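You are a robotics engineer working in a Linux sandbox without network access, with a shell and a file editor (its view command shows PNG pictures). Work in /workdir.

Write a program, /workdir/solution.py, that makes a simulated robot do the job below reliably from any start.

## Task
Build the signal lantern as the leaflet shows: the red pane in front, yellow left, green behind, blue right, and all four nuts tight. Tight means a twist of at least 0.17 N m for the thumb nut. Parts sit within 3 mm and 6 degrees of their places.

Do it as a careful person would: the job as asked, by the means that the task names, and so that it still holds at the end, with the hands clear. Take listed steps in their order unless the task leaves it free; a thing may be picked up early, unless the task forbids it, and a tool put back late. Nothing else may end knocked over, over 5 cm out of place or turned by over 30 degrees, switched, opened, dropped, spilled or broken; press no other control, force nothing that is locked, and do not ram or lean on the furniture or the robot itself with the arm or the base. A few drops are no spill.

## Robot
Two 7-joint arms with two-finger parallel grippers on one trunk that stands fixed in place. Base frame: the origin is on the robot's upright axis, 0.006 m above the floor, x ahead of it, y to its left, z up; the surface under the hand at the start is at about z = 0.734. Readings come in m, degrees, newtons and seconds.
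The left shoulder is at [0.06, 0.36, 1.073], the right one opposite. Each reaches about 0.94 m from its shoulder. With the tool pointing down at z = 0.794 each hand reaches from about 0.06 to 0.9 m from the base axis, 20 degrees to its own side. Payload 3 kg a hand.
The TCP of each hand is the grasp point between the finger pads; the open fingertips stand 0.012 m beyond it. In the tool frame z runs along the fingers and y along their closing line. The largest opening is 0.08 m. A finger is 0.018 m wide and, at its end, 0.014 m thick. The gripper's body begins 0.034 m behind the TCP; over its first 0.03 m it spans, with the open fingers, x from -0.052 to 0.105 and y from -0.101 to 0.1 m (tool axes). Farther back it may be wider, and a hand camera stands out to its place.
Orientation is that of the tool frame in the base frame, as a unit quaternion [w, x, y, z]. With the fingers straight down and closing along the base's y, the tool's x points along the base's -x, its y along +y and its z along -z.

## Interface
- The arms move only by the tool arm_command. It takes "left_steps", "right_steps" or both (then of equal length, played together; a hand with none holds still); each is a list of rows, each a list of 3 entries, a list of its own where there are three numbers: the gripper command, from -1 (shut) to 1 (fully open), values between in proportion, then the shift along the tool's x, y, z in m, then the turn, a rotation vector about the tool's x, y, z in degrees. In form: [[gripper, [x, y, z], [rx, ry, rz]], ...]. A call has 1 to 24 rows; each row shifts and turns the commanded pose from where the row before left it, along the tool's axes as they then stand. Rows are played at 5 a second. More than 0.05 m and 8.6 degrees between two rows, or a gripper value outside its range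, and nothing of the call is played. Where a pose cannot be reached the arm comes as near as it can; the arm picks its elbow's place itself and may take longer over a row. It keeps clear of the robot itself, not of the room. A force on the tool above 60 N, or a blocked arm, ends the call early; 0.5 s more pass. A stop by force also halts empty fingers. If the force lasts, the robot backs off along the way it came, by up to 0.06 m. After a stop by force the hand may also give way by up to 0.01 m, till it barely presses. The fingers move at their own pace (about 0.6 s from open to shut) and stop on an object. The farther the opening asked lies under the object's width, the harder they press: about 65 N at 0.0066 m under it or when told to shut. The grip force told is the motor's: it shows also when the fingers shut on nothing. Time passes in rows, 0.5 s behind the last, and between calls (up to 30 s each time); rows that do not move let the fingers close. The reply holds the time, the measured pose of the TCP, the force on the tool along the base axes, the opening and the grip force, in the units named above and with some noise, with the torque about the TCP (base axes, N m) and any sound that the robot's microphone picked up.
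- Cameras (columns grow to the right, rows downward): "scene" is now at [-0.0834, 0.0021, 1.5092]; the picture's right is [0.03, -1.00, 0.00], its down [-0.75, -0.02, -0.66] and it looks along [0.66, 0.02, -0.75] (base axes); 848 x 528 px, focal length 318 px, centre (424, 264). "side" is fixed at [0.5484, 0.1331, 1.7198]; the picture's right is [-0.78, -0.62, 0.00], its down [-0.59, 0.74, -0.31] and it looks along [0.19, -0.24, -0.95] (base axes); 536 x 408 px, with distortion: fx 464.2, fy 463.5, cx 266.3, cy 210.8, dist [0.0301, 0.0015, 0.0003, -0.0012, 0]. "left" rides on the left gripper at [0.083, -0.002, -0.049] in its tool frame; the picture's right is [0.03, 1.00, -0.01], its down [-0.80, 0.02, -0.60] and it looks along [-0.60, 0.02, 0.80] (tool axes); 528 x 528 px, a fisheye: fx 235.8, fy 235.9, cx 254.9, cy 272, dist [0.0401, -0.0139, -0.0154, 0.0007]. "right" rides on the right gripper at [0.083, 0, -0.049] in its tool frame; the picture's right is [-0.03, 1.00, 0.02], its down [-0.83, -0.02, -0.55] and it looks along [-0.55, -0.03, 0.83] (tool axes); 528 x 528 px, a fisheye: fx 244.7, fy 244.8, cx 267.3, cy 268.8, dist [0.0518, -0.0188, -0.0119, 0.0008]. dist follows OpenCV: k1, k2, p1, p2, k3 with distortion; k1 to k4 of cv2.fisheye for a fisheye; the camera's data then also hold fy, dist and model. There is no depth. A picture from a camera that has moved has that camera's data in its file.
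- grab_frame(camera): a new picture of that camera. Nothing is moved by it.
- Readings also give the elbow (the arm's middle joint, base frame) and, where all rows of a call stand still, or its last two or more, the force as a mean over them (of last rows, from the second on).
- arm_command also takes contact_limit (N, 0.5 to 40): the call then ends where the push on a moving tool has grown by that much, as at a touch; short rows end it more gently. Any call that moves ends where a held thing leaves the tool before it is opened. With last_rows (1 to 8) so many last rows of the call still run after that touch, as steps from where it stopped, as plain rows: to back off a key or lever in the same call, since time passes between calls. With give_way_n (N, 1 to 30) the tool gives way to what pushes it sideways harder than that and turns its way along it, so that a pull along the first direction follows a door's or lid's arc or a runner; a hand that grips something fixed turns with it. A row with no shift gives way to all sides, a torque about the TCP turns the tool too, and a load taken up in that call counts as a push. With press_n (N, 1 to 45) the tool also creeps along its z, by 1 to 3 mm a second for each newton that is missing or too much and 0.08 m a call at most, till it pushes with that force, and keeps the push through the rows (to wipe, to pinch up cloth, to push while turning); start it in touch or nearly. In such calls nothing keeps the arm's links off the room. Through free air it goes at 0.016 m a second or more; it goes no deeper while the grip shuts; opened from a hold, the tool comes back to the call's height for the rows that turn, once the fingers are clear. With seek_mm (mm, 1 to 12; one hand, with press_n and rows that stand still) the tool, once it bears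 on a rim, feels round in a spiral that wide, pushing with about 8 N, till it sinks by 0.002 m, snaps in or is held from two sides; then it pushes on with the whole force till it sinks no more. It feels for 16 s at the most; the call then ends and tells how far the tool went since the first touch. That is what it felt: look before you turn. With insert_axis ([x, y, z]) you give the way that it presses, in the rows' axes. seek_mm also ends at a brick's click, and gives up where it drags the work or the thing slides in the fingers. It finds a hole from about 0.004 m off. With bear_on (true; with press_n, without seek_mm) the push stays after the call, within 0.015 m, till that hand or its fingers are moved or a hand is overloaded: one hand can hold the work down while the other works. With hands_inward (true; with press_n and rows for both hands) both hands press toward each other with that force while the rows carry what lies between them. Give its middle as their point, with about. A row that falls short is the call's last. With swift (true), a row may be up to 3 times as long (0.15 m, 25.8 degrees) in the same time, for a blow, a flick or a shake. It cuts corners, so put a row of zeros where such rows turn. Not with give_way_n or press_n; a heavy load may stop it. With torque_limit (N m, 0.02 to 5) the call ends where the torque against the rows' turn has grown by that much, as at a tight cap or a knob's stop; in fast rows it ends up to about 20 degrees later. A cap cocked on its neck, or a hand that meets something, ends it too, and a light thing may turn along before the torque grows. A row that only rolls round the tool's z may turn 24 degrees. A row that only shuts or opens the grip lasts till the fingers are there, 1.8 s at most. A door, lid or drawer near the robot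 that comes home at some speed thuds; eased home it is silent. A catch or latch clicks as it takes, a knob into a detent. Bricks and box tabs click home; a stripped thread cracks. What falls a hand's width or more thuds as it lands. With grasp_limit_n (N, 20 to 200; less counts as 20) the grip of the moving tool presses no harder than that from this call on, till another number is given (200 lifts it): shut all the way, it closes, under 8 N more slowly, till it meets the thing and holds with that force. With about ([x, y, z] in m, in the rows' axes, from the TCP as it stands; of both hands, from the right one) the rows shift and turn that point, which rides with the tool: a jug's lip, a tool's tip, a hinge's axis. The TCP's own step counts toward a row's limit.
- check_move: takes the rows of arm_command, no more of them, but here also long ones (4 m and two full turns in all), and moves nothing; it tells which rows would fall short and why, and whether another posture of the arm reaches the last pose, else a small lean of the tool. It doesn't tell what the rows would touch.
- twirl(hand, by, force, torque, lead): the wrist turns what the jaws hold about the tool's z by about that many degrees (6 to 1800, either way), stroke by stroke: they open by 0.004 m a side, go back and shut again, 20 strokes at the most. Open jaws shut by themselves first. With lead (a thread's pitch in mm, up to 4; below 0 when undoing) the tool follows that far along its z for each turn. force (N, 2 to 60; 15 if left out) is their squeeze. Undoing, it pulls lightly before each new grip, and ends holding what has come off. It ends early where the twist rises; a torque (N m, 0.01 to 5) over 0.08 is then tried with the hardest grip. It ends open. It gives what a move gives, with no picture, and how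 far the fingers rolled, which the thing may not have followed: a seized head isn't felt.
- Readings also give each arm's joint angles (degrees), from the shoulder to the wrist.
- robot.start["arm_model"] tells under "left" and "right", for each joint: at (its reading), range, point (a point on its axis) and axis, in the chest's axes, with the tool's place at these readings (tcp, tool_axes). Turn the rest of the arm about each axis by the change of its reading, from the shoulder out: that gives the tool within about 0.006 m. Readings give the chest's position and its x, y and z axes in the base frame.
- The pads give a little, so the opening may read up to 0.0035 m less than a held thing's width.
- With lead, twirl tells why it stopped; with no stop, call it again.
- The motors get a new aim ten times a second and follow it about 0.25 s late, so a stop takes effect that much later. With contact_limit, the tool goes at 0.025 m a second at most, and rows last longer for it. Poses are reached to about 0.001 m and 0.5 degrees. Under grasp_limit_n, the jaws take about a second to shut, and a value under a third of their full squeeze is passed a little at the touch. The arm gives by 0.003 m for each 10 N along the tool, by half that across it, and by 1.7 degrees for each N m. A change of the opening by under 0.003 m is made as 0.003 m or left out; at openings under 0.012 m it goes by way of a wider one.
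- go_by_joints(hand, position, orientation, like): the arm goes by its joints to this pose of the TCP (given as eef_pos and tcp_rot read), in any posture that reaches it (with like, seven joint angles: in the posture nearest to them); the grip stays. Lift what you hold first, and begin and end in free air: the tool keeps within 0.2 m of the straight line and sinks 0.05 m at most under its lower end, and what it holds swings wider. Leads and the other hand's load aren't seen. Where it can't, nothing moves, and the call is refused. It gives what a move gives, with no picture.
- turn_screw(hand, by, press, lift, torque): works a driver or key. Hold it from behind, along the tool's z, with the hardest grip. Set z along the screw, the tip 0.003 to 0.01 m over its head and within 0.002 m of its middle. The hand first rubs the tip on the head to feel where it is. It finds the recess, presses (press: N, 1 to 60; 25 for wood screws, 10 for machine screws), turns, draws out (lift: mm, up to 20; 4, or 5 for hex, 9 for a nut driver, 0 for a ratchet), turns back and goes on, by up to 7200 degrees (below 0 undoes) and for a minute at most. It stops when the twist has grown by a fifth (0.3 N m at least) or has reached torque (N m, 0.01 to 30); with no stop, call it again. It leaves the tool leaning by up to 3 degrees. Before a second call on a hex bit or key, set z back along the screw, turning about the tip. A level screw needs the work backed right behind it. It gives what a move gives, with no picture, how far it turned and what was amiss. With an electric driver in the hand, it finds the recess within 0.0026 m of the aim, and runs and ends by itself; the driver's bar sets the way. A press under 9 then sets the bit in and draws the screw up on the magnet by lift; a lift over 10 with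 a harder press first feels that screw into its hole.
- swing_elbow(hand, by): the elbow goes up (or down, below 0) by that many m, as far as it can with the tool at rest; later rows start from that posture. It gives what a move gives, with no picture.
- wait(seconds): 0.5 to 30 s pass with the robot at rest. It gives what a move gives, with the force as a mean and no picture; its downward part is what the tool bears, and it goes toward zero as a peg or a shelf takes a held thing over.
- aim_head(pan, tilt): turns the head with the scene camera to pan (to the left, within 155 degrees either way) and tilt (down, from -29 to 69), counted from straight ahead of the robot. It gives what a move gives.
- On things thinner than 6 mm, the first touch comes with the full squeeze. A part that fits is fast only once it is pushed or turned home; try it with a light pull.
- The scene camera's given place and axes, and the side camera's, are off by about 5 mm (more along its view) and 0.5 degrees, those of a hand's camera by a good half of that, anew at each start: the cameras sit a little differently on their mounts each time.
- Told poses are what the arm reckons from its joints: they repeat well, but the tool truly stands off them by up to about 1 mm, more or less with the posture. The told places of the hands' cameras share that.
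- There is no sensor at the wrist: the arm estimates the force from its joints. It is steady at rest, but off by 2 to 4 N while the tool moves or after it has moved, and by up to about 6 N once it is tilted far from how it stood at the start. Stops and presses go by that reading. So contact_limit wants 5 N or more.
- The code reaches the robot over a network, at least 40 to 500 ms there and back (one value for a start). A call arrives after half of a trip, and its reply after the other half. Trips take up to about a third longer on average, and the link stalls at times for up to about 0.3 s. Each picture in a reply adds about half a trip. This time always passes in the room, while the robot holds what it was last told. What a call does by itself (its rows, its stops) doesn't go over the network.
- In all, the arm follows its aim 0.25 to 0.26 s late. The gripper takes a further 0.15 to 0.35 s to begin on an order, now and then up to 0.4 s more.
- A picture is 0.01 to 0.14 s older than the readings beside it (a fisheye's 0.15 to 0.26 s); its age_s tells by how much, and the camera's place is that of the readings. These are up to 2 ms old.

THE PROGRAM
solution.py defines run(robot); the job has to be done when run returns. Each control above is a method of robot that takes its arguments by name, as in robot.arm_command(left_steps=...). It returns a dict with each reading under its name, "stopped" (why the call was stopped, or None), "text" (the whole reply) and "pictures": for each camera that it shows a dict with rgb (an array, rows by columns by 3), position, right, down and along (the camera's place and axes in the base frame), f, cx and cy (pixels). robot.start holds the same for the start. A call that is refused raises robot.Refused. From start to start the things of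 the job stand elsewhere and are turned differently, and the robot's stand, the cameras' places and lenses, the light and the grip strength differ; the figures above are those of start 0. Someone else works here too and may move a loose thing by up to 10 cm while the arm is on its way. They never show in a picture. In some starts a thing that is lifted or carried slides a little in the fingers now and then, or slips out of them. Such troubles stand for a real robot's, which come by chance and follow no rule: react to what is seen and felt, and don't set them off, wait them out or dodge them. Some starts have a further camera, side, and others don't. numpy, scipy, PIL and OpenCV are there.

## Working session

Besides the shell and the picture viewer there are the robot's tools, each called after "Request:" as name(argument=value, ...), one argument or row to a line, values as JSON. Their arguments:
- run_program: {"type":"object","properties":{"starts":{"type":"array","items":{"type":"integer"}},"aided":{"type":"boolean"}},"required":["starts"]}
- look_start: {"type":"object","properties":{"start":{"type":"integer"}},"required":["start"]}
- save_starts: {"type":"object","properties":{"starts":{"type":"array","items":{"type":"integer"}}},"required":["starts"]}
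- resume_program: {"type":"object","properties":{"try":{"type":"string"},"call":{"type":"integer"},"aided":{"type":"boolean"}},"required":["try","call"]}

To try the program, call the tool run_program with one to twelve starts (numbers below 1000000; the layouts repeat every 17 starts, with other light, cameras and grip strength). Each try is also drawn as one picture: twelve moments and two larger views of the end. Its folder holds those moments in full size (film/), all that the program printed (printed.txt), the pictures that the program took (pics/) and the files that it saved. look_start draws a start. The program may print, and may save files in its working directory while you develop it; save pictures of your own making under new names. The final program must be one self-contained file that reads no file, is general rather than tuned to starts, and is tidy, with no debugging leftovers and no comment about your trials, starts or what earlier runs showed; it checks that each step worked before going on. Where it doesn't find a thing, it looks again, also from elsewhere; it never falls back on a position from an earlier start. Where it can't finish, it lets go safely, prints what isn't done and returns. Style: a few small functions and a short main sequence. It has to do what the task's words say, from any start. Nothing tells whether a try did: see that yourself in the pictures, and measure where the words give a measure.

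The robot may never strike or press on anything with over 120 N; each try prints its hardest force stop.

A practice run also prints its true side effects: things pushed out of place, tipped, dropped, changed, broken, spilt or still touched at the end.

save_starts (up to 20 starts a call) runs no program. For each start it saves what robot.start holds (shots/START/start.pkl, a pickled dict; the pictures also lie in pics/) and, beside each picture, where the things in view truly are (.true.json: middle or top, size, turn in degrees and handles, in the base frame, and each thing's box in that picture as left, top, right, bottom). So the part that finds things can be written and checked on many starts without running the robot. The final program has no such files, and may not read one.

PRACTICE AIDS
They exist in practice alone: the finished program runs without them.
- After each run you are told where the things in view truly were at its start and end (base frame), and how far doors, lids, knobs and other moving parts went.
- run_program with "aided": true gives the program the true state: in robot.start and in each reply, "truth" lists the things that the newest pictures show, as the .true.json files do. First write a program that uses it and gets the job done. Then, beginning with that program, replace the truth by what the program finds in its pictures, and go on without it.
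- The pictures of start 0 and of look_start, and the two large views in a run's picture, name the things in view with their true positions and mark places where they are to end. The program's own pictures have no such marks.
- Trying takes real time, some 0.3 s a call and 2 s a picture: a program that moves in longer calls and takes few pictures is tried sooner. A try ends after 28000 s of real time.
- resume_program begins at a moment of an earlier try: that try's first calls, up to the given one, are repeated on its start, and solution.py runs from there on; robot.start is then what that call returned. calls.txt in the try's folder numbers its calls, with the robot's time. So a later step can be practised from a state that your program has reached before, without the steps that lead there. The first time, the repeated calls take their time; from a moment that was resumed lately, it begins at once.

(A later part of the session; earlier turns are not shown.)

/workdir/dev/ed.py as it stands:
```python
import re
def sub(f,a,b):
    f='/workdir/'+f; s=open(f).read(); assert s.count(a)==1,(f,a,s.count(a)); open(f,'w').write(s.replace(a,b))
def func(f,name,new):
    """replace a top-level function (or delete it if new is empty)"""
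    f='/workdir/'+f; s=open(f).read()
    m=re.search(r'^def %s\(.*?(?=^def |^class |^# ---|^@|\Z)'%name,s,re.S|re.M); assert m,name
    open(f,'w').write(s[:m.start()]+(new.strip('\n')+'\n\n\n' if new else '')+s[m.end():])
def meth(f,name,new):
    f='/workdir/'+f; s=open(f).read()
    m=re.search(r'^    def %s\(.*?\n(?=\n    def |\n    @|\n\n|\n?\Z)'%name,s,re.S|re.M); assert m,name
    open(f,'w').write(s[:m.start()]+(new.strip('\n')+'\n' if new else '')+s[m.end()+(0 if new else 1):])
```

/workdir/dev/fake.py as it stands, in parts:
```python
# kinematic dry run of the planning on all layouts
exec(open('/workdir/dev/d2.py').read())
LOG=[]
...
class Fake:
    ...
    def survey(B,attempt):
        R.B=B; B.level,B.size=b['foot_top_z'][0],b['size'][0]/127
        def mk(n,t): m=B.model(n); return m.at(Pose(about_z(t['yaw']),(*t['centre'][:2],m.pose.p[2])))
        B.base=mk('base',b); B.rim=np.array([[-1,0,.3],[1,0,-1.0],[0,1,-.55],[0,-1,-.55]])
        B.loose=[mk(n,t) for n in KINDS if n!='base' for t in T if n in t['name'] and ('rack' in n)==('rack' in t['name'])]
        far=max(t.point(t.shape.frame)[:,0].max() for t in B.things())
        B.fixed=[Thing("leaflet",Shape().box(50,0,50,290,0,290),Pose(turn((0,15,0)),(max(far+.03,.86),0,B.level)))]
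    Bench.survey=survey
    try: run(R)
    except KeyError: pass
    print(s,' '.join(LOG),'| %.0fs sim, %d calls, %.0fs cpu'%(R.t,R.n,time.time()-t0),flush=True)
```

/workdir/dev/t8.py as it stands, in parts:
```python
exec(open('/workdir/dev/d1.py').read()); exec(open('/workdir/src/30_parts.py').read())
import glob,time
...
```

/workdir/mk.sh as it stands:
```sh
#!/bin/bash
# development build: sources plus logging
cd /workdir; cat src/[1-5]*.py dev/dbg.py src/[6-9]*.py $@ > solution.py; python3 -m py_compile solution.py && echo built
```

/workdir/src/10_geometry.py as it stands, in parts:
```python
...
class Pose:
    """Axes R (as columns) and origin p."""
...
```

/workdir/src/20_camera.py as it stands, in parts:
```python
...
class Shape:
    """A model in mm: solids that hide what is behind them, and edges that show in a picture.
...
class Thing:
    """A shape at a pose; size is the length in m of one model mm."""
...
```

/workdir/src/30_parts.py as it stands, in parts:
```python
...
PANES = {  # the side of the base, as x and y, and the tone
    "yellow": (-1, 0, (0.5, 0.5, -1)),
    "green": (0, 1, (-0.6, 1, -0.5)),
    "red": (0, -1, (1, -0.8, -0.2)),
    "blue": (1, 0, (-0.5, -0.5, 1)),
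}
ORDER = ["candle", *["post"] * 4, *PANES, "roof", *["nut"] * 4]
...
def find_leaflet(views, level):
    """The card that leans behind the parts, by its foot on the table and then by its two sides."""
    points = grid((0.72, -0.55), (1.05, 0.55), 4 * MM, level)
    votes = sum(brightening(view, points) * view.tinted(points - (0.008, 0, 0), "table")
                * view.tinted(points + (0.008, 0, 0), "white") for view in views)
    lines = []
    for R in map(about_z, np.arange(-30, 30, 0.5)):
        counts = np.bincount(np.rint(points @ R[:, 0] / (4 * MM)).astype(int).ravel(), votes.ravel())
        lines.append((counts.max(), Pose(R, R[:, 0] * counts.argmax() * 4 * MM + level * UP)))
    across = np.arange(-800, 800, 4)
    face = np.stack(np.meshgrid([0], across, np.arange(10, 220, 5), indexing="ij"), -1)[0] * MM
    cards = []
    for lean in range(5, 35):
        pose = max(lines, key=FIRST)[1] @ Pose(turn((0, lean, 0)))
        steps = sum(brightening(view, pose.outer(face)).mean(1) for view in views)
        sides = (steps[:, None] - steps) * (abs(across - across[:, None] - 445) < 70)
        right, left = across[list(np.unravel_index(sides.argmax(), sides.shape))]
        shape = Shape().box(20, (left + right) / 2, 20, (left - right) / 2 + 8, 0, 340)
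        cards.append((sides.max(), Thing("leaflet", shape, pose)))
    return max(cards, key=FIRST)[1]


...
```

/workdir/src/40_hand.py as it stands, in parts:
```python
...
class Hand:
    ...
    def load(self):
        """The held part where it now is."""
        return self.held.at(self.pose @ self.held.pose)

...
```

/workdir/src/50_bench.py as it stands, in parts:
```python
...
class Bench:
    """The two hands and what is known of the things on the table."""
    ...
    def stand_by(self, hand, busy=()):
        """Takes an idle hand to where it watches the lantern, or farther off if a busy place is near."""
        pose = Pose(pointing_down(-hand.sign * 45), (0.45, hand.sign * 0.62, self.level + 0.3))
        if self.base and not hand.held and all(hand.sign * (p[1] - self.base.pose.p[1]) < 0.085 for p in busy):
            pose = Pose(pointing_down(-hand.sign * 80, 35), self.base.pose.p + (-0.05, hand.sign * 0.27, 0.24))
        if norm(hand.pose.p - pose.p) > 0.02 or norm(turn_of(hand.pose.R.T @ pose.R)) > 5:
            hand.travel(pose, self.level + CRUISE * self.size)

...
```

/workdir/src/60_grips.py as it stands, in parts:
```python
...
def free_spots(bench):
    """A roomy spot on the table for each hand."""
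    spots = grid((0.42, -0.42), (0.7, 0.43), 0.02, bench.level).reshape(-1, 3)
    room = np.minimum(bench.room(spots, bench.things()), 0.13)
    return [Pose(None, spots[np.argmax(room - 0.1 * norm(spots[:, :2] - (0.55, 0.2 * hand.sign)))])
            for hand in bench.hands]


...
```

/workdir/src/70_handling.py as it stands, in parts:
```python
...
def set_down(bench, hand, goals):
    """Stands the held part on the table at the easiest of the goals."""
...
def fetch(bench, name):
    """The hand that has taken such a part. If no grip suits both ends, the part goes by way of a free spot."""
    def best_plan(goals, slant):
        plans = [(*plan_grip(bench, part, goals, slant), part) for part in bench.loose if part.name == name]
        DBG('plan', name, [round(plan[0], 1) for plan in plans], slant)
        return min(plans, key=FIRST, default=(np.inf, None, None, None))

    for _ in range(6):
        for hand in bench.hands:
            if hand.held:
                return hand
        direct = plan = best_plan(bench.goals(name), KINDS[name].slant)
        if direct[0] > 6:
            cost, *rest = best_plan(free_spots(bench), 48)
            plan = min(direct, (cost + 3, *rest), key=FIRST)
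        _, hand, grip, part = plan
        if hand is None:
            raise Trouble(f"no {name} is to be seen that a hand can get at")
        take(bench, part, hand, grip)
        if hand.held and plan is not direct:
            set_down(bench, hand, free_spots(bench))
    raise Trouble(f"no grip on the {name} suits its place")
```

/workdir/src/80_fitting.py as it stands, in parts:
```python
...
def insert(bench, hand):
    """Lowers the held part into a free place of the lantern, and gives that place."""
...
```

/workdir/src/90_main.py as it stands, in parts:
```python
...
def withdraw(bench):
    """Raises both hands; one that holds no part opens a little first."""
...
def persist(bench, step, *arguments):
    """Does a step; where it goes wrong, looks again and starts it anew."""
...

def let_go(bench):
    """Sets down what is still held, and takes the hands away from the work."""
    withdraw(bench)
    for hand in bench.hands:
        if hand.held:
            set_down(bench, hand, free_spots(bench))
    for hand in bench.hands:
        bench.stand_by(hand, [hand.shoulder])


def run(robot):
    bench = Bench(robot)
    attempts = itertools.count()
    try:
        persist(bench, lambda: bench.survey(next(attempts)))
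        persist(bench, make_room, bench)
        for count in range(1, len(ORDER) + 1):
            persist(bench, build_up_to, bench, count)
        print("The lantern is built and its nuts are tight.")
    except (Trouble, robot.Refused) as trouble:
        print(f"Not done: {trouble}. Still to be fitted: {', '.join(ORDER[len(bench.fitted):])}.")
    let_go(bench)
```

```bash
cd /workdir && cat > /tmp/e.py <<'E'
import sys; sys.path.insert(0,'/workdir/dev')
from ed import *
sub('dev/fake.py','''(max(far+.03,.86),0,B.level)))]
''','''(max(far+.03,.86),0,B.level)))]
        ROOMS=pickle.load(open('dev/rooms.pkl','rb'))
        if s%17 in ROOMS:
            P,boxes,B.rim=ROOMS[s%17]; sh=Shape(); sh.boxes=boxes; B.fixed=[Thing('leaflet',sh,Pose(*P))]
''')
sub('src/30_parts.py','for lean in range(5, 35):','for lean in range(5, 29):')
sub('src/70_handling.py','if direct[0] > 6:','if direct[0] > 6 and name not in PANES:')
func('src/90_main.py','let_go','''
def let_go(bench):
    """Sets down what is still held, and takes the hands away from the work."""
    withdraw(bench)
    for hand in bench.hands:
        if hand.held:
            set_down(bench, hand, free_spots(bench))
    for hand in bench.hands:
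        bench.stand_by(hand, [hand.shoulder])
''')
func('src/90_main.py','run','''
def run(robot):
    bench = Bench(robot)
    attempts = itertools.count()
    try:
        persist(bench, lambda: bench.survey(next(attempts)))
        persist(bench, make_room, bench)
        for count in range(1, len(ORDER) + 1):
            persist(bench, build_up_to, bench, count)
        print("The lantern is built and its nuts are tight.")
    except (Trouble, robot.Refused) as trouble:
        print(f"Not done: {trouble}. Still to be fitted: {', '.join(ORDER[len(bench.fitted):]) or 'nothing'}.",
              f"Nuts that are not tight: {ORDER.count('nut') - len(bench.tight)}.")
    try:
        let_go(bench)
    except (Trouble, robot.Refused) as trouble:
        print(f"The hands are not clear: {trouble}.")
''')
E
python3 /tmp/e.py && (python3 dev/fake.py 0 1 2 3 4 5 6 7 8 > /tmp/f1 2>&1 & python3 dev/fake.py 9 10 11 12 13 14 15 16 > /tmp/f2 2>&1; wait; cat /tmp/f1 /tmp/f2)
```

```text
The lantern is built and its nuts are tight.
0 site(0.44,0.20) base/r SET candle/l post/l post/l post/l post/l yellow/r green/r red/r blue/r roof/l nut/r Tl108 nut/l Tr108 nut/r Tl108 nut/l Tr108 | 1005s sim, 460 calls, 21s cpu
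The lantern is built and its nuts are tight.
1 site(0.60,-0.06) base/l SET candle/l post/r post/l post/l post/l yellow/r green/r red/r blue/r roof/r nut/r Tl108 nut/r Tr108 nut/l Tr108 nut/l Tl102 | 994s sim, 463 calls, 21s cpu
The lantern is built and its nuts are tight.
2 site(0.51,0.04) candle/l post/l post/l post/l8 post/l16 yellow/r green/r red/r (5.9) blue/r24 roof/r nut/r Tl108 nut/l Tr108 nut/l Tr108 nut/l Tl108 | 947s sim, 442 calls, 21s cpu
The lantern is built and its nuts are tight.
3 site(0.64,-0.01) base/r SET candle/l post/l post/l post/l post/l yellow/r green/r red/r blue/r roof/r nut/l Tr108 nut/l Tl108 nut/l Tr102 nut/l8 Tl108 | 971s sim, 457 calls, 15s cpu
The lantern is built and its nuts are tight.
4 site(0.62,-0.03) base/r SET candle/l post/l post/l post/l post/l yellow/r green/r red/r blue/r roof/l nut/r Tl108 nut/r Tr108 nut/l Tl108 nut/l Tr108 | 981s sim, 458 calls, 14s cpu
The lantern is built and its nuts are tight.
5 site(0.48,-0.19) base/r SET candle/l post/r post/l post/l post/l yellow/r green/r red/r blue/r roof/r nut/r Tl108 nut/l Tr108 nut/r Tl108 nut/l8 Tr108 | 994s sim, 461 calls, 28s cpu
The lantern is built and its nuts are tight.
6 site(0.45,-0.20) base/l16 NEAR:base 2/1000 SET NEAR:base 6/1000 candle/l post/l post/l post/l (3.1) post/l8 yellow/r (5.9) green/r10 red/r blue/r roof/l nut/r Tl108 nut/r Tr108 nut/l Tr108 nut/l Tl108 | 1009s sim, 459 calls, 13s cpu
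7 site(0.48,0.03) candle/l post/l post/l post/l post/l yellow/r (inf) no green is to be seen that a hand can get at | 197s sim, 97 calls, 3s cpu
The lantern is built and its nuts are tight.
8 site(0.64,-0.01) base/l SET candle/l post/l post/l post/l post/l yellow/r green/r red/r blue/r roof/l nut/l Tr108 nut/l Tl108 nut/l Tr108 nut/l Tl108 | 968s sim, 455 calls, 15s cpu
The lantern is built and its nuts are tight.
9 site(0.54,0.04) candle/l post/l post/l post/l post/l yellow/r green/r red/r blue/r roof/r nut/l Tr108 nut/l Tl108 nut/l Tr108 nut/l Tl108 | 931s sim, 439 calls, 11s cpu
10 site(0.58,0.02) candle/l post/l post/l post/l post/l yellow/r (inf) no green is to be seen that a hand can get at | 191s sim, 97 calls, 3s cpu
The lantern is built and its nuts are tight.
11 site(0.63,0.01) base/l SET candle/l post/l post/l post/l post/l yellow/r green/r red/r blue/r roof/l nut/l Tr108 nut/l Tr108 nut/l Tl108 nut/l8 Tl108 | 971s sim, 455 calls, 15s cpu
The lantern is built and its nuts are tight.
12 site(0.54,0.09) base/r SET (inf) (4.2) candle/r32 SET candle/r post/l post/l8 (4.3) post/l24 (4.3) post/l24 yellow/r green/r red/r blue/r roof/l nut/l Tr108 nut/l Tl108 nut/l Tr108 nut/r Tl108 | 1013s sim, 469 calls, 23s cpu
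The lantern is built and its nuts are tight.
13 site(0.61,-0.05) base/r SET (5.9) candle/l16 post/l post/l post/l post/l yellow/r green/r red/r blue/r roof/r nut/r Tr108 nut/l Tl108 (4.3) nut/l8 NEAR:roof 5/1000 Tl108 (inf) (3.2) nut/l24 NEAR:roof 5/1000 SET nut/l Tr108 | 1000s sim, 469 calls, 26s cpu
The lantern is built and its nuts are tight.
14 site(0.54,-0.13) base/l SET candle/l post/l post/l post/l post/l yellow/r (3.3) green/r3 (4.7) red/r6 blue/r roof/r nut/l Tr108 nut/r Tl108 nut/l Tr108 nut/l Tl108 | 998s sim, 458 calls, 12s cpu
The lantern is built and its nuts are tight.
15 site(0.55,0.00) (6.2) candle/l24 SET candle/l post/l post/l post/l post/l yellow/r green/r red/r blue/r roof/l nut/l Tl108 nut/l Tr108 nut/l Tr108 nut/l Tl108 | 958s sim, 452 calls, 24s cpu
The lantern is built and its nuts are tight.
16 site(0.63,-0.05) base/r SET candle/l post/l post/l post/l post/l yellow/r green/r red/r blue/r roof/r nut/r Tl108 nut/l Tr108 nut/l Tr108 nut/l8 Tl108 | 979s sim, 458 calls, 20s cpu
```

```bash
cd /workdir && ./mk.sh
```

```text
built
```

Request:
run_program(
  starts=[7,10,6,12],
  aided=true,
)

```text
start 7: the program ran to its end; ended at 1380 s after 773 calls; force stops 0; side effects: none; picture: runs/017_start7/film.png
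truly, at the start (base frame, m): lantern base middle [0.484, 0.025, 0.796], turned 113.0 degrees; lantern candle middle [0.743, 0.007, 0.758], turned 100.0 degrees; corner post middle [0.79, 0.278, 0.788], turned 75.0 degrees; corner post middle [0.776, 0.226, 0.788], turned 68.0 degrees; corner post middle [0.762, 0.175, 0.788], turned 75.0 degrees; corner post middle [0.748, 0.123, 0.788], turned 165.0 degrees; blue pane middle [0.841, -0.248, 0.787], turned 83.0 degrees; red pane middle [0.783, -0.24, 0.787], turned 83.0 degrees; green pane middle [0.856, -0.136, 0.787], turned -97.0 degrees; yellow pane middle [0.798, -0.128, 0.787], turned -97.0 degrees; lantern roof middle [0.471, -0.258, 0.767], turned 145.0 degrees; thumb nut middle [0.495, 0.162, 0.738], turned -90.0 degrees; thumb nut middle [0.675, 0.272, 0.738], turned -89.0 degrees; thumb nut middle [0.508, 0.217, 0.738], turned 48.0 degrees; thumb nut middle [0.691, 0.123, 0.738], turned -67.0 degrees; post rack middle [0.769, 0.2, 0.742], turned -105.0 degrees
truly, at the end (base frame, m): lantern base middle [0.474, 0.02, 0.796], turned 119.0 degrees; lantern candle middle [0.474, 0.02, 0.773], turned 99.0 degrees; corner post middle [0.54, 0.001, 0.797], turned 119.0 degrees; corner post middle [0.455, -0.046, 0.797], turned 23.0 degrees; corner post middle [0.408, 0.039, 0.797], turned 114.0 degrees; corner post middle [0.492, 0.086, 0.797], turned -152.0 degrees; blue pane middle [0.618, -0.355, 0.732], turned 99.0 degrees; red pane middle [0.516, 0.043, 0.797], turned 120.0 degrees; green pane middle [0.428, 0.043, 0.796], turned -67.0 degrees; yellow pane middle [0.497, -0.023, 0.797], turned -150.0 degrees; lantern roof middle [0.471, -0.258, 0.767], turned 145.0 degrees; thumb nut middle [0.495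, 0.162, 0.738], turned -90.0 degrees; thumb nut middle [0.675, 0.272, 0.738], turned -89.0 degrees; thumb nut middle [0.508, 0.217, 0.738], turned 48.0 degrees; thumb nut middle [0.691, 0.123, 0.738], turned -67.0 degrees
Trying again: the lantern is no longer where it was.
Trying again: no grip on the blue suits its place.
Trying again: the blue does not go into its place.
Trying again: the blue does not go into its place.
Trying again: the right hand was stopped: stopped in row 10 (right hand): the held thing left the tool; the commanded pose is now the measured one.
Not done: the blue is not in the right hand. Still to be fitted: blue, roof, nut, nut, nut, nut. Nuts that are not tight: 4.

start 10: the program ran to its end; ended at 722 s after 406 calls; force stops 0; side effects: none; picture: runs/017_start10/film.png
truly, at the start (base frame, m): lantern base middle [0.576, 0.016, 0.811], turned 121.0 degrees; lantern candle middle [0.468, 0.151, 0.773], turned -34.0 degrees; corner post middle [0.7, 0.226, 0.803], turned -65.0 degrees; corner post middle [0.717, 0.175, 0.803], turned 113.0 degrees; corner post middle [0.733, 0.125, 0.803], turned 108.0 degrees; corner post middle [0.75, 0.074, 0.803], turned 108.0 degrees; blue pane middle [0.791, -0.194, 0.802], turned -88.0 degrees; red pane middle [0.849, -0.192, 0.802], turned 92.0 degrees; green pane middle [0.845, -0.08, 0.802], turned -88.0 degrees; yellow pane middle [0.787, -0.082, 0.802], turned 92.0 degrees; lantern roof middle [0.535, -0.292, 0.783], turned -29.0 degrees; thumb nut middle [0.641, 0.167, 0.754], turned -100.0 degrees; thumb nut middle [0.689, 0.303, 0.754], turned -82.0 degrees; thumb nut middle [0.621, 0.313, 0.754], turned -52.0 degrees; thumb nut middle [0.564, 0.244,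 0.754], turned -64.0 degrees; pane rack middle [0.818, -0.137, 0.759], turned -88.0 degrees
truly, at the end (base frame, m): lantern base middle [0.576, 0.016, 0.811], turned 121.0 degrees; lantern candle middle [0.576, 0.016, 0.789], turned -17.0 degrees; corner post middle [0.56, -0.05, 0.813], turned -59.0 degrees; corner post middle [0.643, 0.0, 0.813], turned 121.0 degrees; corner post middle [0.509, 0.032, 0.813], turned 121.0 degrees; corner post middle [0.593, 0.083, 0.813], turned 121.0 degrees; blue pane middle [0.791, -0.194, 0.802], turned -88.0 degrees; red pane middle [0.849, -0.192, 0.802], turned 92.0 degrees; green pane middle [0.845, -0.08, 0.802], turned -88.0 degrees; yellow pane middle [0.601, -0.025, 0.812], turned 32.0 degrees; lantern roof middle [0.535, -0.292, 0.783], turned -29.0 degrees; thumb nut middle [0.641, 0.167, 0.754], turned -100.0 degrees; thumb nut middle [0.689, 0.303, 0.754], turned -82.0 degrees; thumb nut middle [0.621, 0.313, 0.754], turned -52.0 degrees; thumb nut middle [0.564, 0.244, 0.754], turned -64.0 degrees
Trying again: the yellow is not seen in its place.
Trying again: no green is to be seen that a hand can get at.
Trying again: no green is to be seen that a hand can get at.
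Trying again: no green is to be seen that a hand can get at.
Trying again: no green is to be seen that a hand can get at.
Not done: no green is to be seen that a hand can get at. Still to be fitted: green, red, blue, roof, nut, nut, nut, nut. Nuts that are not tight: 4.

start 6: the program ran to its end; ended at 432 s after 204 calls; force stops 1, the hardest at 60 N; side effects: none; picture: runs/017_start6/film.png
truly, at the start (base frame, m): lantern base middle [0.79, -0.002, 0.801], turned -97.0 degrees; lantern candle middle [0.623, 0.352, 0.761], turned -42.0 degrees; corner post middle [0.75, 0.304, 0.793], turned -61.0 degrees; corner post middle [0.779, 0.255, 0.793], turned 123.0 degrees; corner post middle [0.808, 0.207, 0.793], turned 121.0 degrees; corner post middle [0.837, 0.158, 0.793], turned 121.0 degrees; blue pane middle [0.821, -0.3, 0.792], turned -67.0 degrees; red pane middle [0.831, -0.166, 0.792], turned 113.0 degrees; green pane middle [0.877, -0.276, 0.792], turned 112.0 degrees; yellow pane middle [0.775, -0.19, 0.792], turned 114.0 degrees; lantern roof middle [0.552, -0.03, 0.771], turned 113.0 degrees; thumb nut middle [0.657, 0.121, 0.74], turned -56.0 degrees; thumb nut middle [0.652, 0.261, 0.74], turned -95.0 degrees; thumb nut middle [0.511, 0.102, 0.74], turned 71.0 degrees; thumb nut middle [0.533, 0.149, 0.74], turned -122.0 degrees; post rack middle [0.793, 0.231, 0.745], turned -59.0 degrees
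truly, at the end (base frame, m): lantern base middle [0.79, -0.002, 0.801], turned -97.0 degrees; lantern candle middle [0.623, 0.352, 0.761], turned -42.0 degrees; corner post middle [0.75, 0.304, 0.793], turned -61.0 degrees; corner post middle [0.779, 0.255, 0.793], turned 123.0 degrees; corner post middle [0.808, 0.207, 0.793], turned 121.0 degrees; corner post middle [0.837, 0.158, 0.793], turned 121.0 degrees; blue pane middle [0.821, -0.3, 0.792], turned -67.0 degrees; red pane middle [0.831, -0.166, 0.792], turned 113.0 degrees; green pane middle [0.877, -0.276, 0.792], turned 112.0 degrees; yellow pane middle [0.775, -0.19, 0.792], turned 114.0 degrees; lantern roof middle [0.552, -0.03, 0.771], turned 113.0 degrees; thumb nut middle [0.657, 0.121, 0.74], turned -56.0 degrees; thumb nut middle [0.652, 0.261, 0.74], turned -95.0 degrees; thumb nut middle [0.511, 0.102, 0.74], turned 71.0 degrees; thumb nut middle [0.533, 0.149, 0.74], turned -122.0 degrees
Trying again: the left hand was stopped: stopped in row 15 (left hand): the force on the tool passed its limit at 60 N (the readings are from after the stop); the commanded pose is now the measured one.
Trying again: the fingers met something beside the base.
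Trying again: the fingers met something beside the base.
Trying again: the fingers met something beside the base.
Not done: the fingers met something beside the base. Still to be fitted: candle, post, post, post, post, yellow, green, red, blue, roof, nut, nut, nut, nut. Nuts that are not tight: 4.

start 12: the program ran to its end; ended at 1913 s after 997 calls; force stops 0; side effects: none; picture: runs/017_start12/film.png
truly, at the start (base frame, m): lantern base middle [0.699, -0.087, 0.796], turned -92.0 degrees; lantern candle middle [0.878, -0.076, 0.76], turned -19.0 degrees; corner post middle [0.836, 0.235, 0.789], turned 101.0 degrees; corner post middle [0.843, 0.185, 0.789], turned 99.0 degrees; corner post middle [0.851, 0.134, 0.789], turned 99.0 degrees; corner post middle [0.859, 0.083, 0.789], turned 99.0 degrees; blue pane middle [0.787, -0.369, 0.788], turned 87.0 degrees; red pane middle [0.793, -0.261, 0.788], turned -93.0 degrees; green pane middle [0.849, -0.264, 0.788], turned -93.0 degrees; yellow pane middle [0.843, -0.372, 0.788], turned 87.0 degrees; lantern roof middle [0.522, -0.123, 0.769], turned 131.0 degrees; thumb nut middle [0.683, 0.067, 0.741], turned -110.0 degrees; thumb nut middle [0.743, 0.073, 0.741], turned -60.0 degrees; thumb nut middle [0.767, 0.191, 0.741], turned -100.0 degrees; thumb nut middle [0.727, 0.134, 0.741], turned -48.0 degrees; pane rack middle [0.818, -0.317, 0.746], turned -93.0 degrees
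truly, at the end (base frame, m): lantern base middle [0.54, 0.09, 0.796], turned -93.0 degrees; lantern candle middle [0.54, 0.09, 0.775], turned 40.0 degrees; corner post middle [0.492, 0.045, 0.798], turned 87.0 degrees; corner post middle [0.496, 0.139, 0.798], turned 88.0 degrees; corner post middle [0.589, 0.134, 0.798], turned 88.0 degrees; corner post middle [0.585, 0.042, 0.798], turned 177.0 degrees; blue pane middle [0.538, 0.044, 0.797], turned -2.0 degrees; red pane middle [0.494, 0.091, 0.797], turned -93.0 degrees; green pane middle [0.587, 0.088, 0.797], turned -93.0 degrees; yellow pane middle [0.542, 0.137, 0.797], turned 177.0 degrees; lantern roof middle [0.54, 0.09, 0.882], turned 87.0 degrees; thumb nut middle [0.589, 0.134, 0.857], turned -125.0 degrees; thumb nut middle [0.584, 0.041, 0.857], turned -45.0 degrees; thumb nut middle [0.491, 0.045, 0.857], turned -146.0 degrees; thumb nut middle [0.495, 0.138, 0.857], turned -31.0 degrees
Trying again: the nut is no longer where it was.
The lantern is built and its nuts are tight.
```

```bash
cd /workdir && cat dev/ins.py dev/m.py && grep -v '^\[[0-9]*\]    \.' runs/017_start6/log.txt | cut -c1-220 | head -70; grep '    \.' runs/017_start6/log.txt | cut -c1-330 | head -20
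```

```text
import sys,re
# compact per-part summary
for run in sys.argv[1:]:
    print('==',run); out=[]
    for l in open(f'/workdir/runs/{run}/log.txt'):
        l=re.sub(r' +',' ',l.strip()).replace('[ ','[').replace(' ]',']'); w=l.split(); n=w[0]
        if len(w)<2: continue
        num=lambda s:[float(x) for x in s.split()]
        B=re.findall(r'\[([^\]]*)\]',l)[1:]
        if w[1]=='take':
            if out: print(' '.join(out))
            out=[n,w[2],w[3][0],'p%d'%float(w[5])]
        elif w[1]=='spot': out.append('s%.2f'%float(w[3]))
        elif w[1]=='slide':
            d=num(B[0]); r=num(B[1]); m=(d[0]**2+d[2]**2)**.5
            out.append('|%.2f'%float(w[2])+('>%.2f'%float(w[3]) if w[2]!=w[3] else '')+('(%.1f,%.1f,%.0f°)'%(d[0],d[2],r[1]) if m>1.5 or abs(r[1])>2.5 else ''))
        elif w[1]=='home?':
            z=num(B[0])[2]; t='h%.1f'%z
            if not out or out[-1]!=t: out.append(t)
        elif w[1]=='fitted?': out.append('F%.2f/%s'%(float(w[3]),B[1][:4]))
        elif w[1]=='TROUBLE': out.append('TROUBLE('+' '.join(w[2:])+')')
        elif 'seek_mm' in l: out.append('SEEK')
        elif w[1]=='set': out.append('SETDOWN')
    print(' '.join(out))
# montage: run call call ... [-o overlay] [-z name zoom]
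exec(open('/workdir/dev/d2.py').read())
a=sys.argv[1:]; F=views(a[0]); dots='-o' in a; z=a[a.index('-z')+1] if '-z' in a else None
n=int(a[a.index('-n')+1][1:]) if '-n' in a else 528
ks=[int(x) for x in a[1:] if x.isdigit()]; ims=[]
ks=[max(k for k in F if k<=x) for x in ks]
for k in ks:
    v=load(F[k])
    if z:
        T=[v.held] if z=='held' else ([v.base,*v.fitted] if z=='lantern' else sorted([t for t in v.things if t.name==z],key=lambda t:norm(t.pose.p[:2]-v.tool.p[:2]))[:1])
        ims.append(overlay(v,T,n,[t for t in v.things+v.racks if t not in T],dots=dots))
    else: ims.append(overlay(v,v.things,n,v.racks,centre=(264,264),half=264,dots=dots,gamma=.9))
mont(ims,min(len(ims),3) if len(ims)!=4 else 2,labels=ks)
[39] calib [  9.572  -6.981 -19.115   0.007   0.06    0.15   -2.708  -0.763  -0.356  -0.036  -0.059  -3.013   0.647  -2.879   0.137  -0.215   0.229] [790.304  -1.714 735.302] 134.5798 [0.86 0.87 0.81 0.84 0.86 0.83 0.58 
[39] cand roof 1.0 [ 0.553 -0.028  0.735] 22 vs truth [1.1 1.7 2.6] yaw 22.3/113.0 tilt 0.0/0
[39] cand yellow 0.71 [ 0.775 -0.19   0.742] 114 vs truth [0.3 0.3 2.1] yaw 113.7/114.0 tilt 0.0/0
[39] cand yellow 0.5 [0.841 0.161 0.742] 33 vs truth [ 66.1 350.7   2.1] yaw 33.5/114.0 tilt 0.0/0
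[39] cand green 0.71 [ 0.878 -0.276  0.742] 111 vs truth [1.1 0.2 2.1] yaw 111.5/112.0 tilt 0.0/0
[39] cand red 0.82 [ 0.832 -0.166  0.742] 113 vs truth [ 1.2 -0.1  2.1] yaw 112.8/113.0 tilt 0.0/0
[39] cand blue 0.78 [ 0.821 -0.299  0.742] 112 vs truth [-0.1  0.6  2.1] yaw 112.3/-67.0 tilt 0.0/0
[39] cand pane rack 0.92 [ 0.825 -0.231  0.735] 112 
[39] cand pane rack 0.58 [0.812 0.239 0.735] 121 
[39] cand pane rack 0.57 [0.808 0.244 0.735] 121 
[39] cand post rack 0.76 [0.793 0.23  0.735] 121 
[39] cand post 0.85 [0.75  0.303 0.742] 28 vs truth [ 0.3 -1.1  2.2] yaw 28.2/-61.0 tilt 0.0/0
[39] cand post 0.85 [0.779 0.255 0.742] 32 vs truth [ 0.5 -0.3  2.2] yaw 31.8/123.0 tilt 0.0/0
[39] cand post 0.83 [0.808 0.206 0.742] 28 vs truth [ 0.2 -0.7  2.2] yaw 28.0/121.0 tilt 0.0/0
[39] cand post 0.83 [0.837 0.158 0.742] 31 vs truth [ 0.3 -0.1  2.2] yaw 30.5/121.0 tilt 0.0/0
[39] cand candle 0.91 [0.624 0.352 0.735] 0 vs truth [1.2 0.2 2.3] yaw 0.0/-42.0 tilt 0.0/0
[39] cand candle 0.75 [ 0.949 -0.158  0.735] 0 vs truth [ 326.  -509.7    2.3] yaw 0.0/-42.0 tilt 0.0/0
[39] cand nut 0.94 [0.657 0.122 0.735] 0 vs truth [0.4 0.6 2.9] yaw 0.0/-56.0 tilt 0.0/0
[39] cand nut 0.88 [0.652 0.261 0.735] 0 vs truth [ 0.4 -0.3  2.9] yaw 0.0/-95.0 tilt 0.0/0
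[39] cand nut 0.84 [0.513 0.103 0.735] 0 vs truth [2.4 1.3 2.9] yaw -0.0/71.0 tilt 0.0/0
[39] cand nut 0.83 [0.536 0.15  0.735] 0 vs truth [2.7 0.6 2.9] yaw 0.0/-122.0 tilt 0.0/0
[39] site [ 0.45  -0.2    0.735] [ 0.79  -0.002  0.735]
[39] take base left 64 16.0 0.0304
[44] spot base 0.8625 [ 0.191 -0.182 -0.   ] vs truth [0.5 0.1 2.1] yaw -97.5/-97.0 tilt 0.0/0
[46] TROUBLE the left hand was stopped: stopped in row 15 (left hand): the force on the tool passed its limit at 60 N (the readings are from after the stop); the commanded pose is now the measured one
[76] spot base 0.8969 [-0.181  0.545 -0.   ] vs truth [0.3 0.6 2.1] yaw -97.7/-97.0 tilt 0.0/0
[76] again [('roof', 1.0), ('yellow', 0.69), ('green', 0.87), ('red', 0.94), ('blue', 0.89), ('pane rack', 0.86), ('post rack', 0.92), ('post', 0.85), ('post', 0.86), ('post', 0.84), ('post', 0.83), ('candle', 0.89), ('n
[76] site [ 0.46  -0.2    0.735] [ 0.79  -0.001  0.735]
[76] take base left 64 16.0 0.0305
[79] spot base 0.9068 [-0.048 -0.406 -0.002] vs truth [0.3 0.2 2.1] yaw -97.6/-97.0 tilt 0.0/0
[86] TROUBLE the fingers met something beside the base
[117] spot base 0.9045 [0.072 0.164 0.   ] vs truth [0.3 0.4 2.1] yaw -97.7/-97.0 tilt 0.0/0
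[117] again [('roof', 0.98), ('yellow', 0.77), ('green', 0.66), ('red', 0.85), ('blue', 0.99), ('pane rack', 0.86), ('post rack', 0.85), ('post', 0.92), ('post', 0.76), ('post', 0.75), ('post', 0.85), ('candle', 0.88), (
[117] site [ 0.46  -0.2    0.735] [ 0.79  -0.002  0.735]
[117] take base left 64 16.0 0.0304
[120] spot base 0.9082 [-0.103 -0.045 -0.001] vs truth [0.2 0.4 2.1] yaw -97.6/-97.0 tilt 0.0/0
[123] TROUBLE the fingers met something beside the base
[153] spot base 0.8996 [0.106 0.221 0.   ] vs truth [0.3 0.6 2.1] yaw -97.7/-97.0 tilt 0.0/0
[153] again [('roof', 0.99), ('yellow', 0.73), ('green', 0.91), ('red', 0.94), ('blue', 0.91), ('pane rack', 0.77), ('post rack', 0.96), ('post', 0.76), ('post', 0.76), ('post', 0.73), ('post', 0.79), ('candle', 0.88), (
[153] site [ 0.45  -0.2    0.735] [ 0.79  -0.001  0.735]
[153] take base left 64 16.0 0.0305
[156] spot base 0.9005 [ 0.053 -0.443 -0.001] vs truth [0.4 0.1 2.1] yaw -97.6/-97.0 tilt 0.0/0
[160] TROUBLE the fingers met something beside the base
[190] spot base 0.9071 [-0.031  0.496  0.   ] vs truth [0.4 0.6 2.1] yaw -97.7/-97.0 tilt 0.0/0
[190] again [('roof', 1.0), ('yellow', 0.69), ('green', 0.87), ('red', 0.92), ('blue', 0.92), ('pane rack', 0.92), ('post rack', 0.92), ('post', 0.82), ('post', 0.86), ('post', 0.83), ('post', 0.83), ('candle', 0.89), ('
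[190] site [ 0.45  -0.2    0.735] [ 0.79  -0.001  0.735]
[190] take base left 64 16.0 0.0305
[193] spot base 0.8987 [-0.044 -0.267 -0.002] vs truth [0.3 0.4 2.1] yaw -97.6/-97.0 tilt 0.0/0
[197] TROUBLE the fingers met something beside the base
[41]    . arm_command left {} p [778.8  17.3 994.3] F [ 0.4 -2.1  0.3] T [ 0.14  0.01 -0.13] w 0.08 0.0 left hand out of reach, approached as far as the arm can: row 7 (row 7: the arm is stretched; short by 0.004 m and 7.0 degrees)
[46]    . arm_command left {} p [787.7   5.8 834.4] F [ 1.8 -0.9 -0.3] T [-0.05  0.14 -0.16] w 0.067 0.1 stops so far: 1, the hardest at 60 N | stopped in row 15 (left hand): the force on the tool passed its limit at 60 N (the readings are from after the stop); the commanded pose is now the measured one
[47]    . arm_command left {} p [788.7   7.1 834.4] F [ 1.6 -1.   1.8] T [-0.25  0.25 -0.17] w 0.075 0.0 stops so far: 1, the hardest at 60 N
[48]    . arm_command left {'contact_limit': 30} p [788.5   7.  950.8] F [ 1.3 -1.5 -1.4] T [-0.03  0.05 -0.25] w 0.075 0.1 stops so far: 1, the hardest at 60 N
[49]    . arm_command left {'contact_limit': 30} p [788.1   7.  994.5] F [ 1.8 -1.1 -2.3] T [-0.14  0.12 -0.31] w 0.075 0.1 stops so far: 1, the hardest at 60 N
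[50]    . arm_command right {} p [ 740.4 -271.9  975.1] F [0.2 0.2 0.6] T [-0.07 -0.06 -0.06] w 0.08 0.0 stops so far: 1, the hardest at 60 N
[51]    . arm_command left {} p [ 683.9  113.1 1035.9] F [ 1.3 -2.4 -0.5] T [ 0.24 -0.12 -0.28] w 0.08 0.1 stops so far: 1, the hardest at 60 N
[54]    . arm_command left {} p [ 633.7  302.9 1036.5] F [ 1.  -1.1  0.7] T [-0.04 -0.17 -0.28] w 0.08 0.1 stops so far: 1, the hardest at 60 N
[57]    . arm_command left {} p [739.4 268.2 977. ] F [ 1.3 -1.6 -0.2] T [-0.22  0.02 -0.22] w 0.08 0.0 stops so far: 1, the hardest at 60 N
[58]    . arm_command right {} p [ 685.9 -123.1 1034.3] F [ 0.2  1.1 -0.2] T [-0.22 -0.12  0.02] w 0.08 0.1 stops so far: 1, the hardest at 60 N
[61]    . arm_command right {} p [ 634.8 -313.3 1034.3] F [ 0.8  1.4 -1.2] T [-0.29  0.05  0.02] w 0.08 0.1 stops so far: 1, the hardest at 60 N
[64]    . arm_command right {} p [738.2 -36.3 984.1] F [ 2.   0.4 -0.6] T [-0.13  0.07  0.03] w 0.08 0.0 stops so far: 1, the hardest at 60 N
[67]    . arm_command right {} p [780.5 -72.1 985.1] F [-1.5  1.5 -0.3] T [-0.22 -0.27 -0.02] w 0.08 0.1 stops so far: 1, the hardest at 60 N
[70]    . arm_command right {} p [ 740.2 -272.1  974.5] F [-0.2  1.5 -0.2] T [-0.06  0.08 -0.01] w 0.08 0.1 stops so far: 1, the hardest at 60 N
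[71]    . arm_command left {} p [733.9  23.6 986.1] F [ 1.4 -0.2 -0.3] T [-0.24  0.1  -0.22] w 0.08 0.0 stops so far: 1, the hardest at 60 N
[74]    . arm_command left {} p [778.4  69.4 986. ] F [ 0.8 -0.9 -1.4] T [ 0.03  0.07 -0.11] w 0.08 0.0 stops so far: 1, the hardest at 60 N
[77]    . arm_command left {} p [789.6  -2.3 821.8] F [ 2.2 -2.   0.9] T [ 0.02  0.26 -0.07] w 0.08 0.1 stops so far: 1, the hardest at 60 N
[80]    . arm_command left {} p [789.5  -2.3 821.9] F [ 2.1 -2.2  1.1] T [ 0.04  0.24 -0.06] w 0.067 0.0 stops so far: 1, the hardest at 60 N
[81]    . arm_command left {} p [789.5  -3.2 793.8] F [1.7 0.3 0.8] T [-0.28  0.13 -0.22] w 0.067 0.1 stops so far: 1, the hardest at 60 N
[82]    . arm_command left {} p [790.   -2.  792.9] F [ 1.2 -0.4  0.9] T [-0.27  0.02 -0.19] w 0.067 0.1 stops so far: 1, the hardest at 60 N
```

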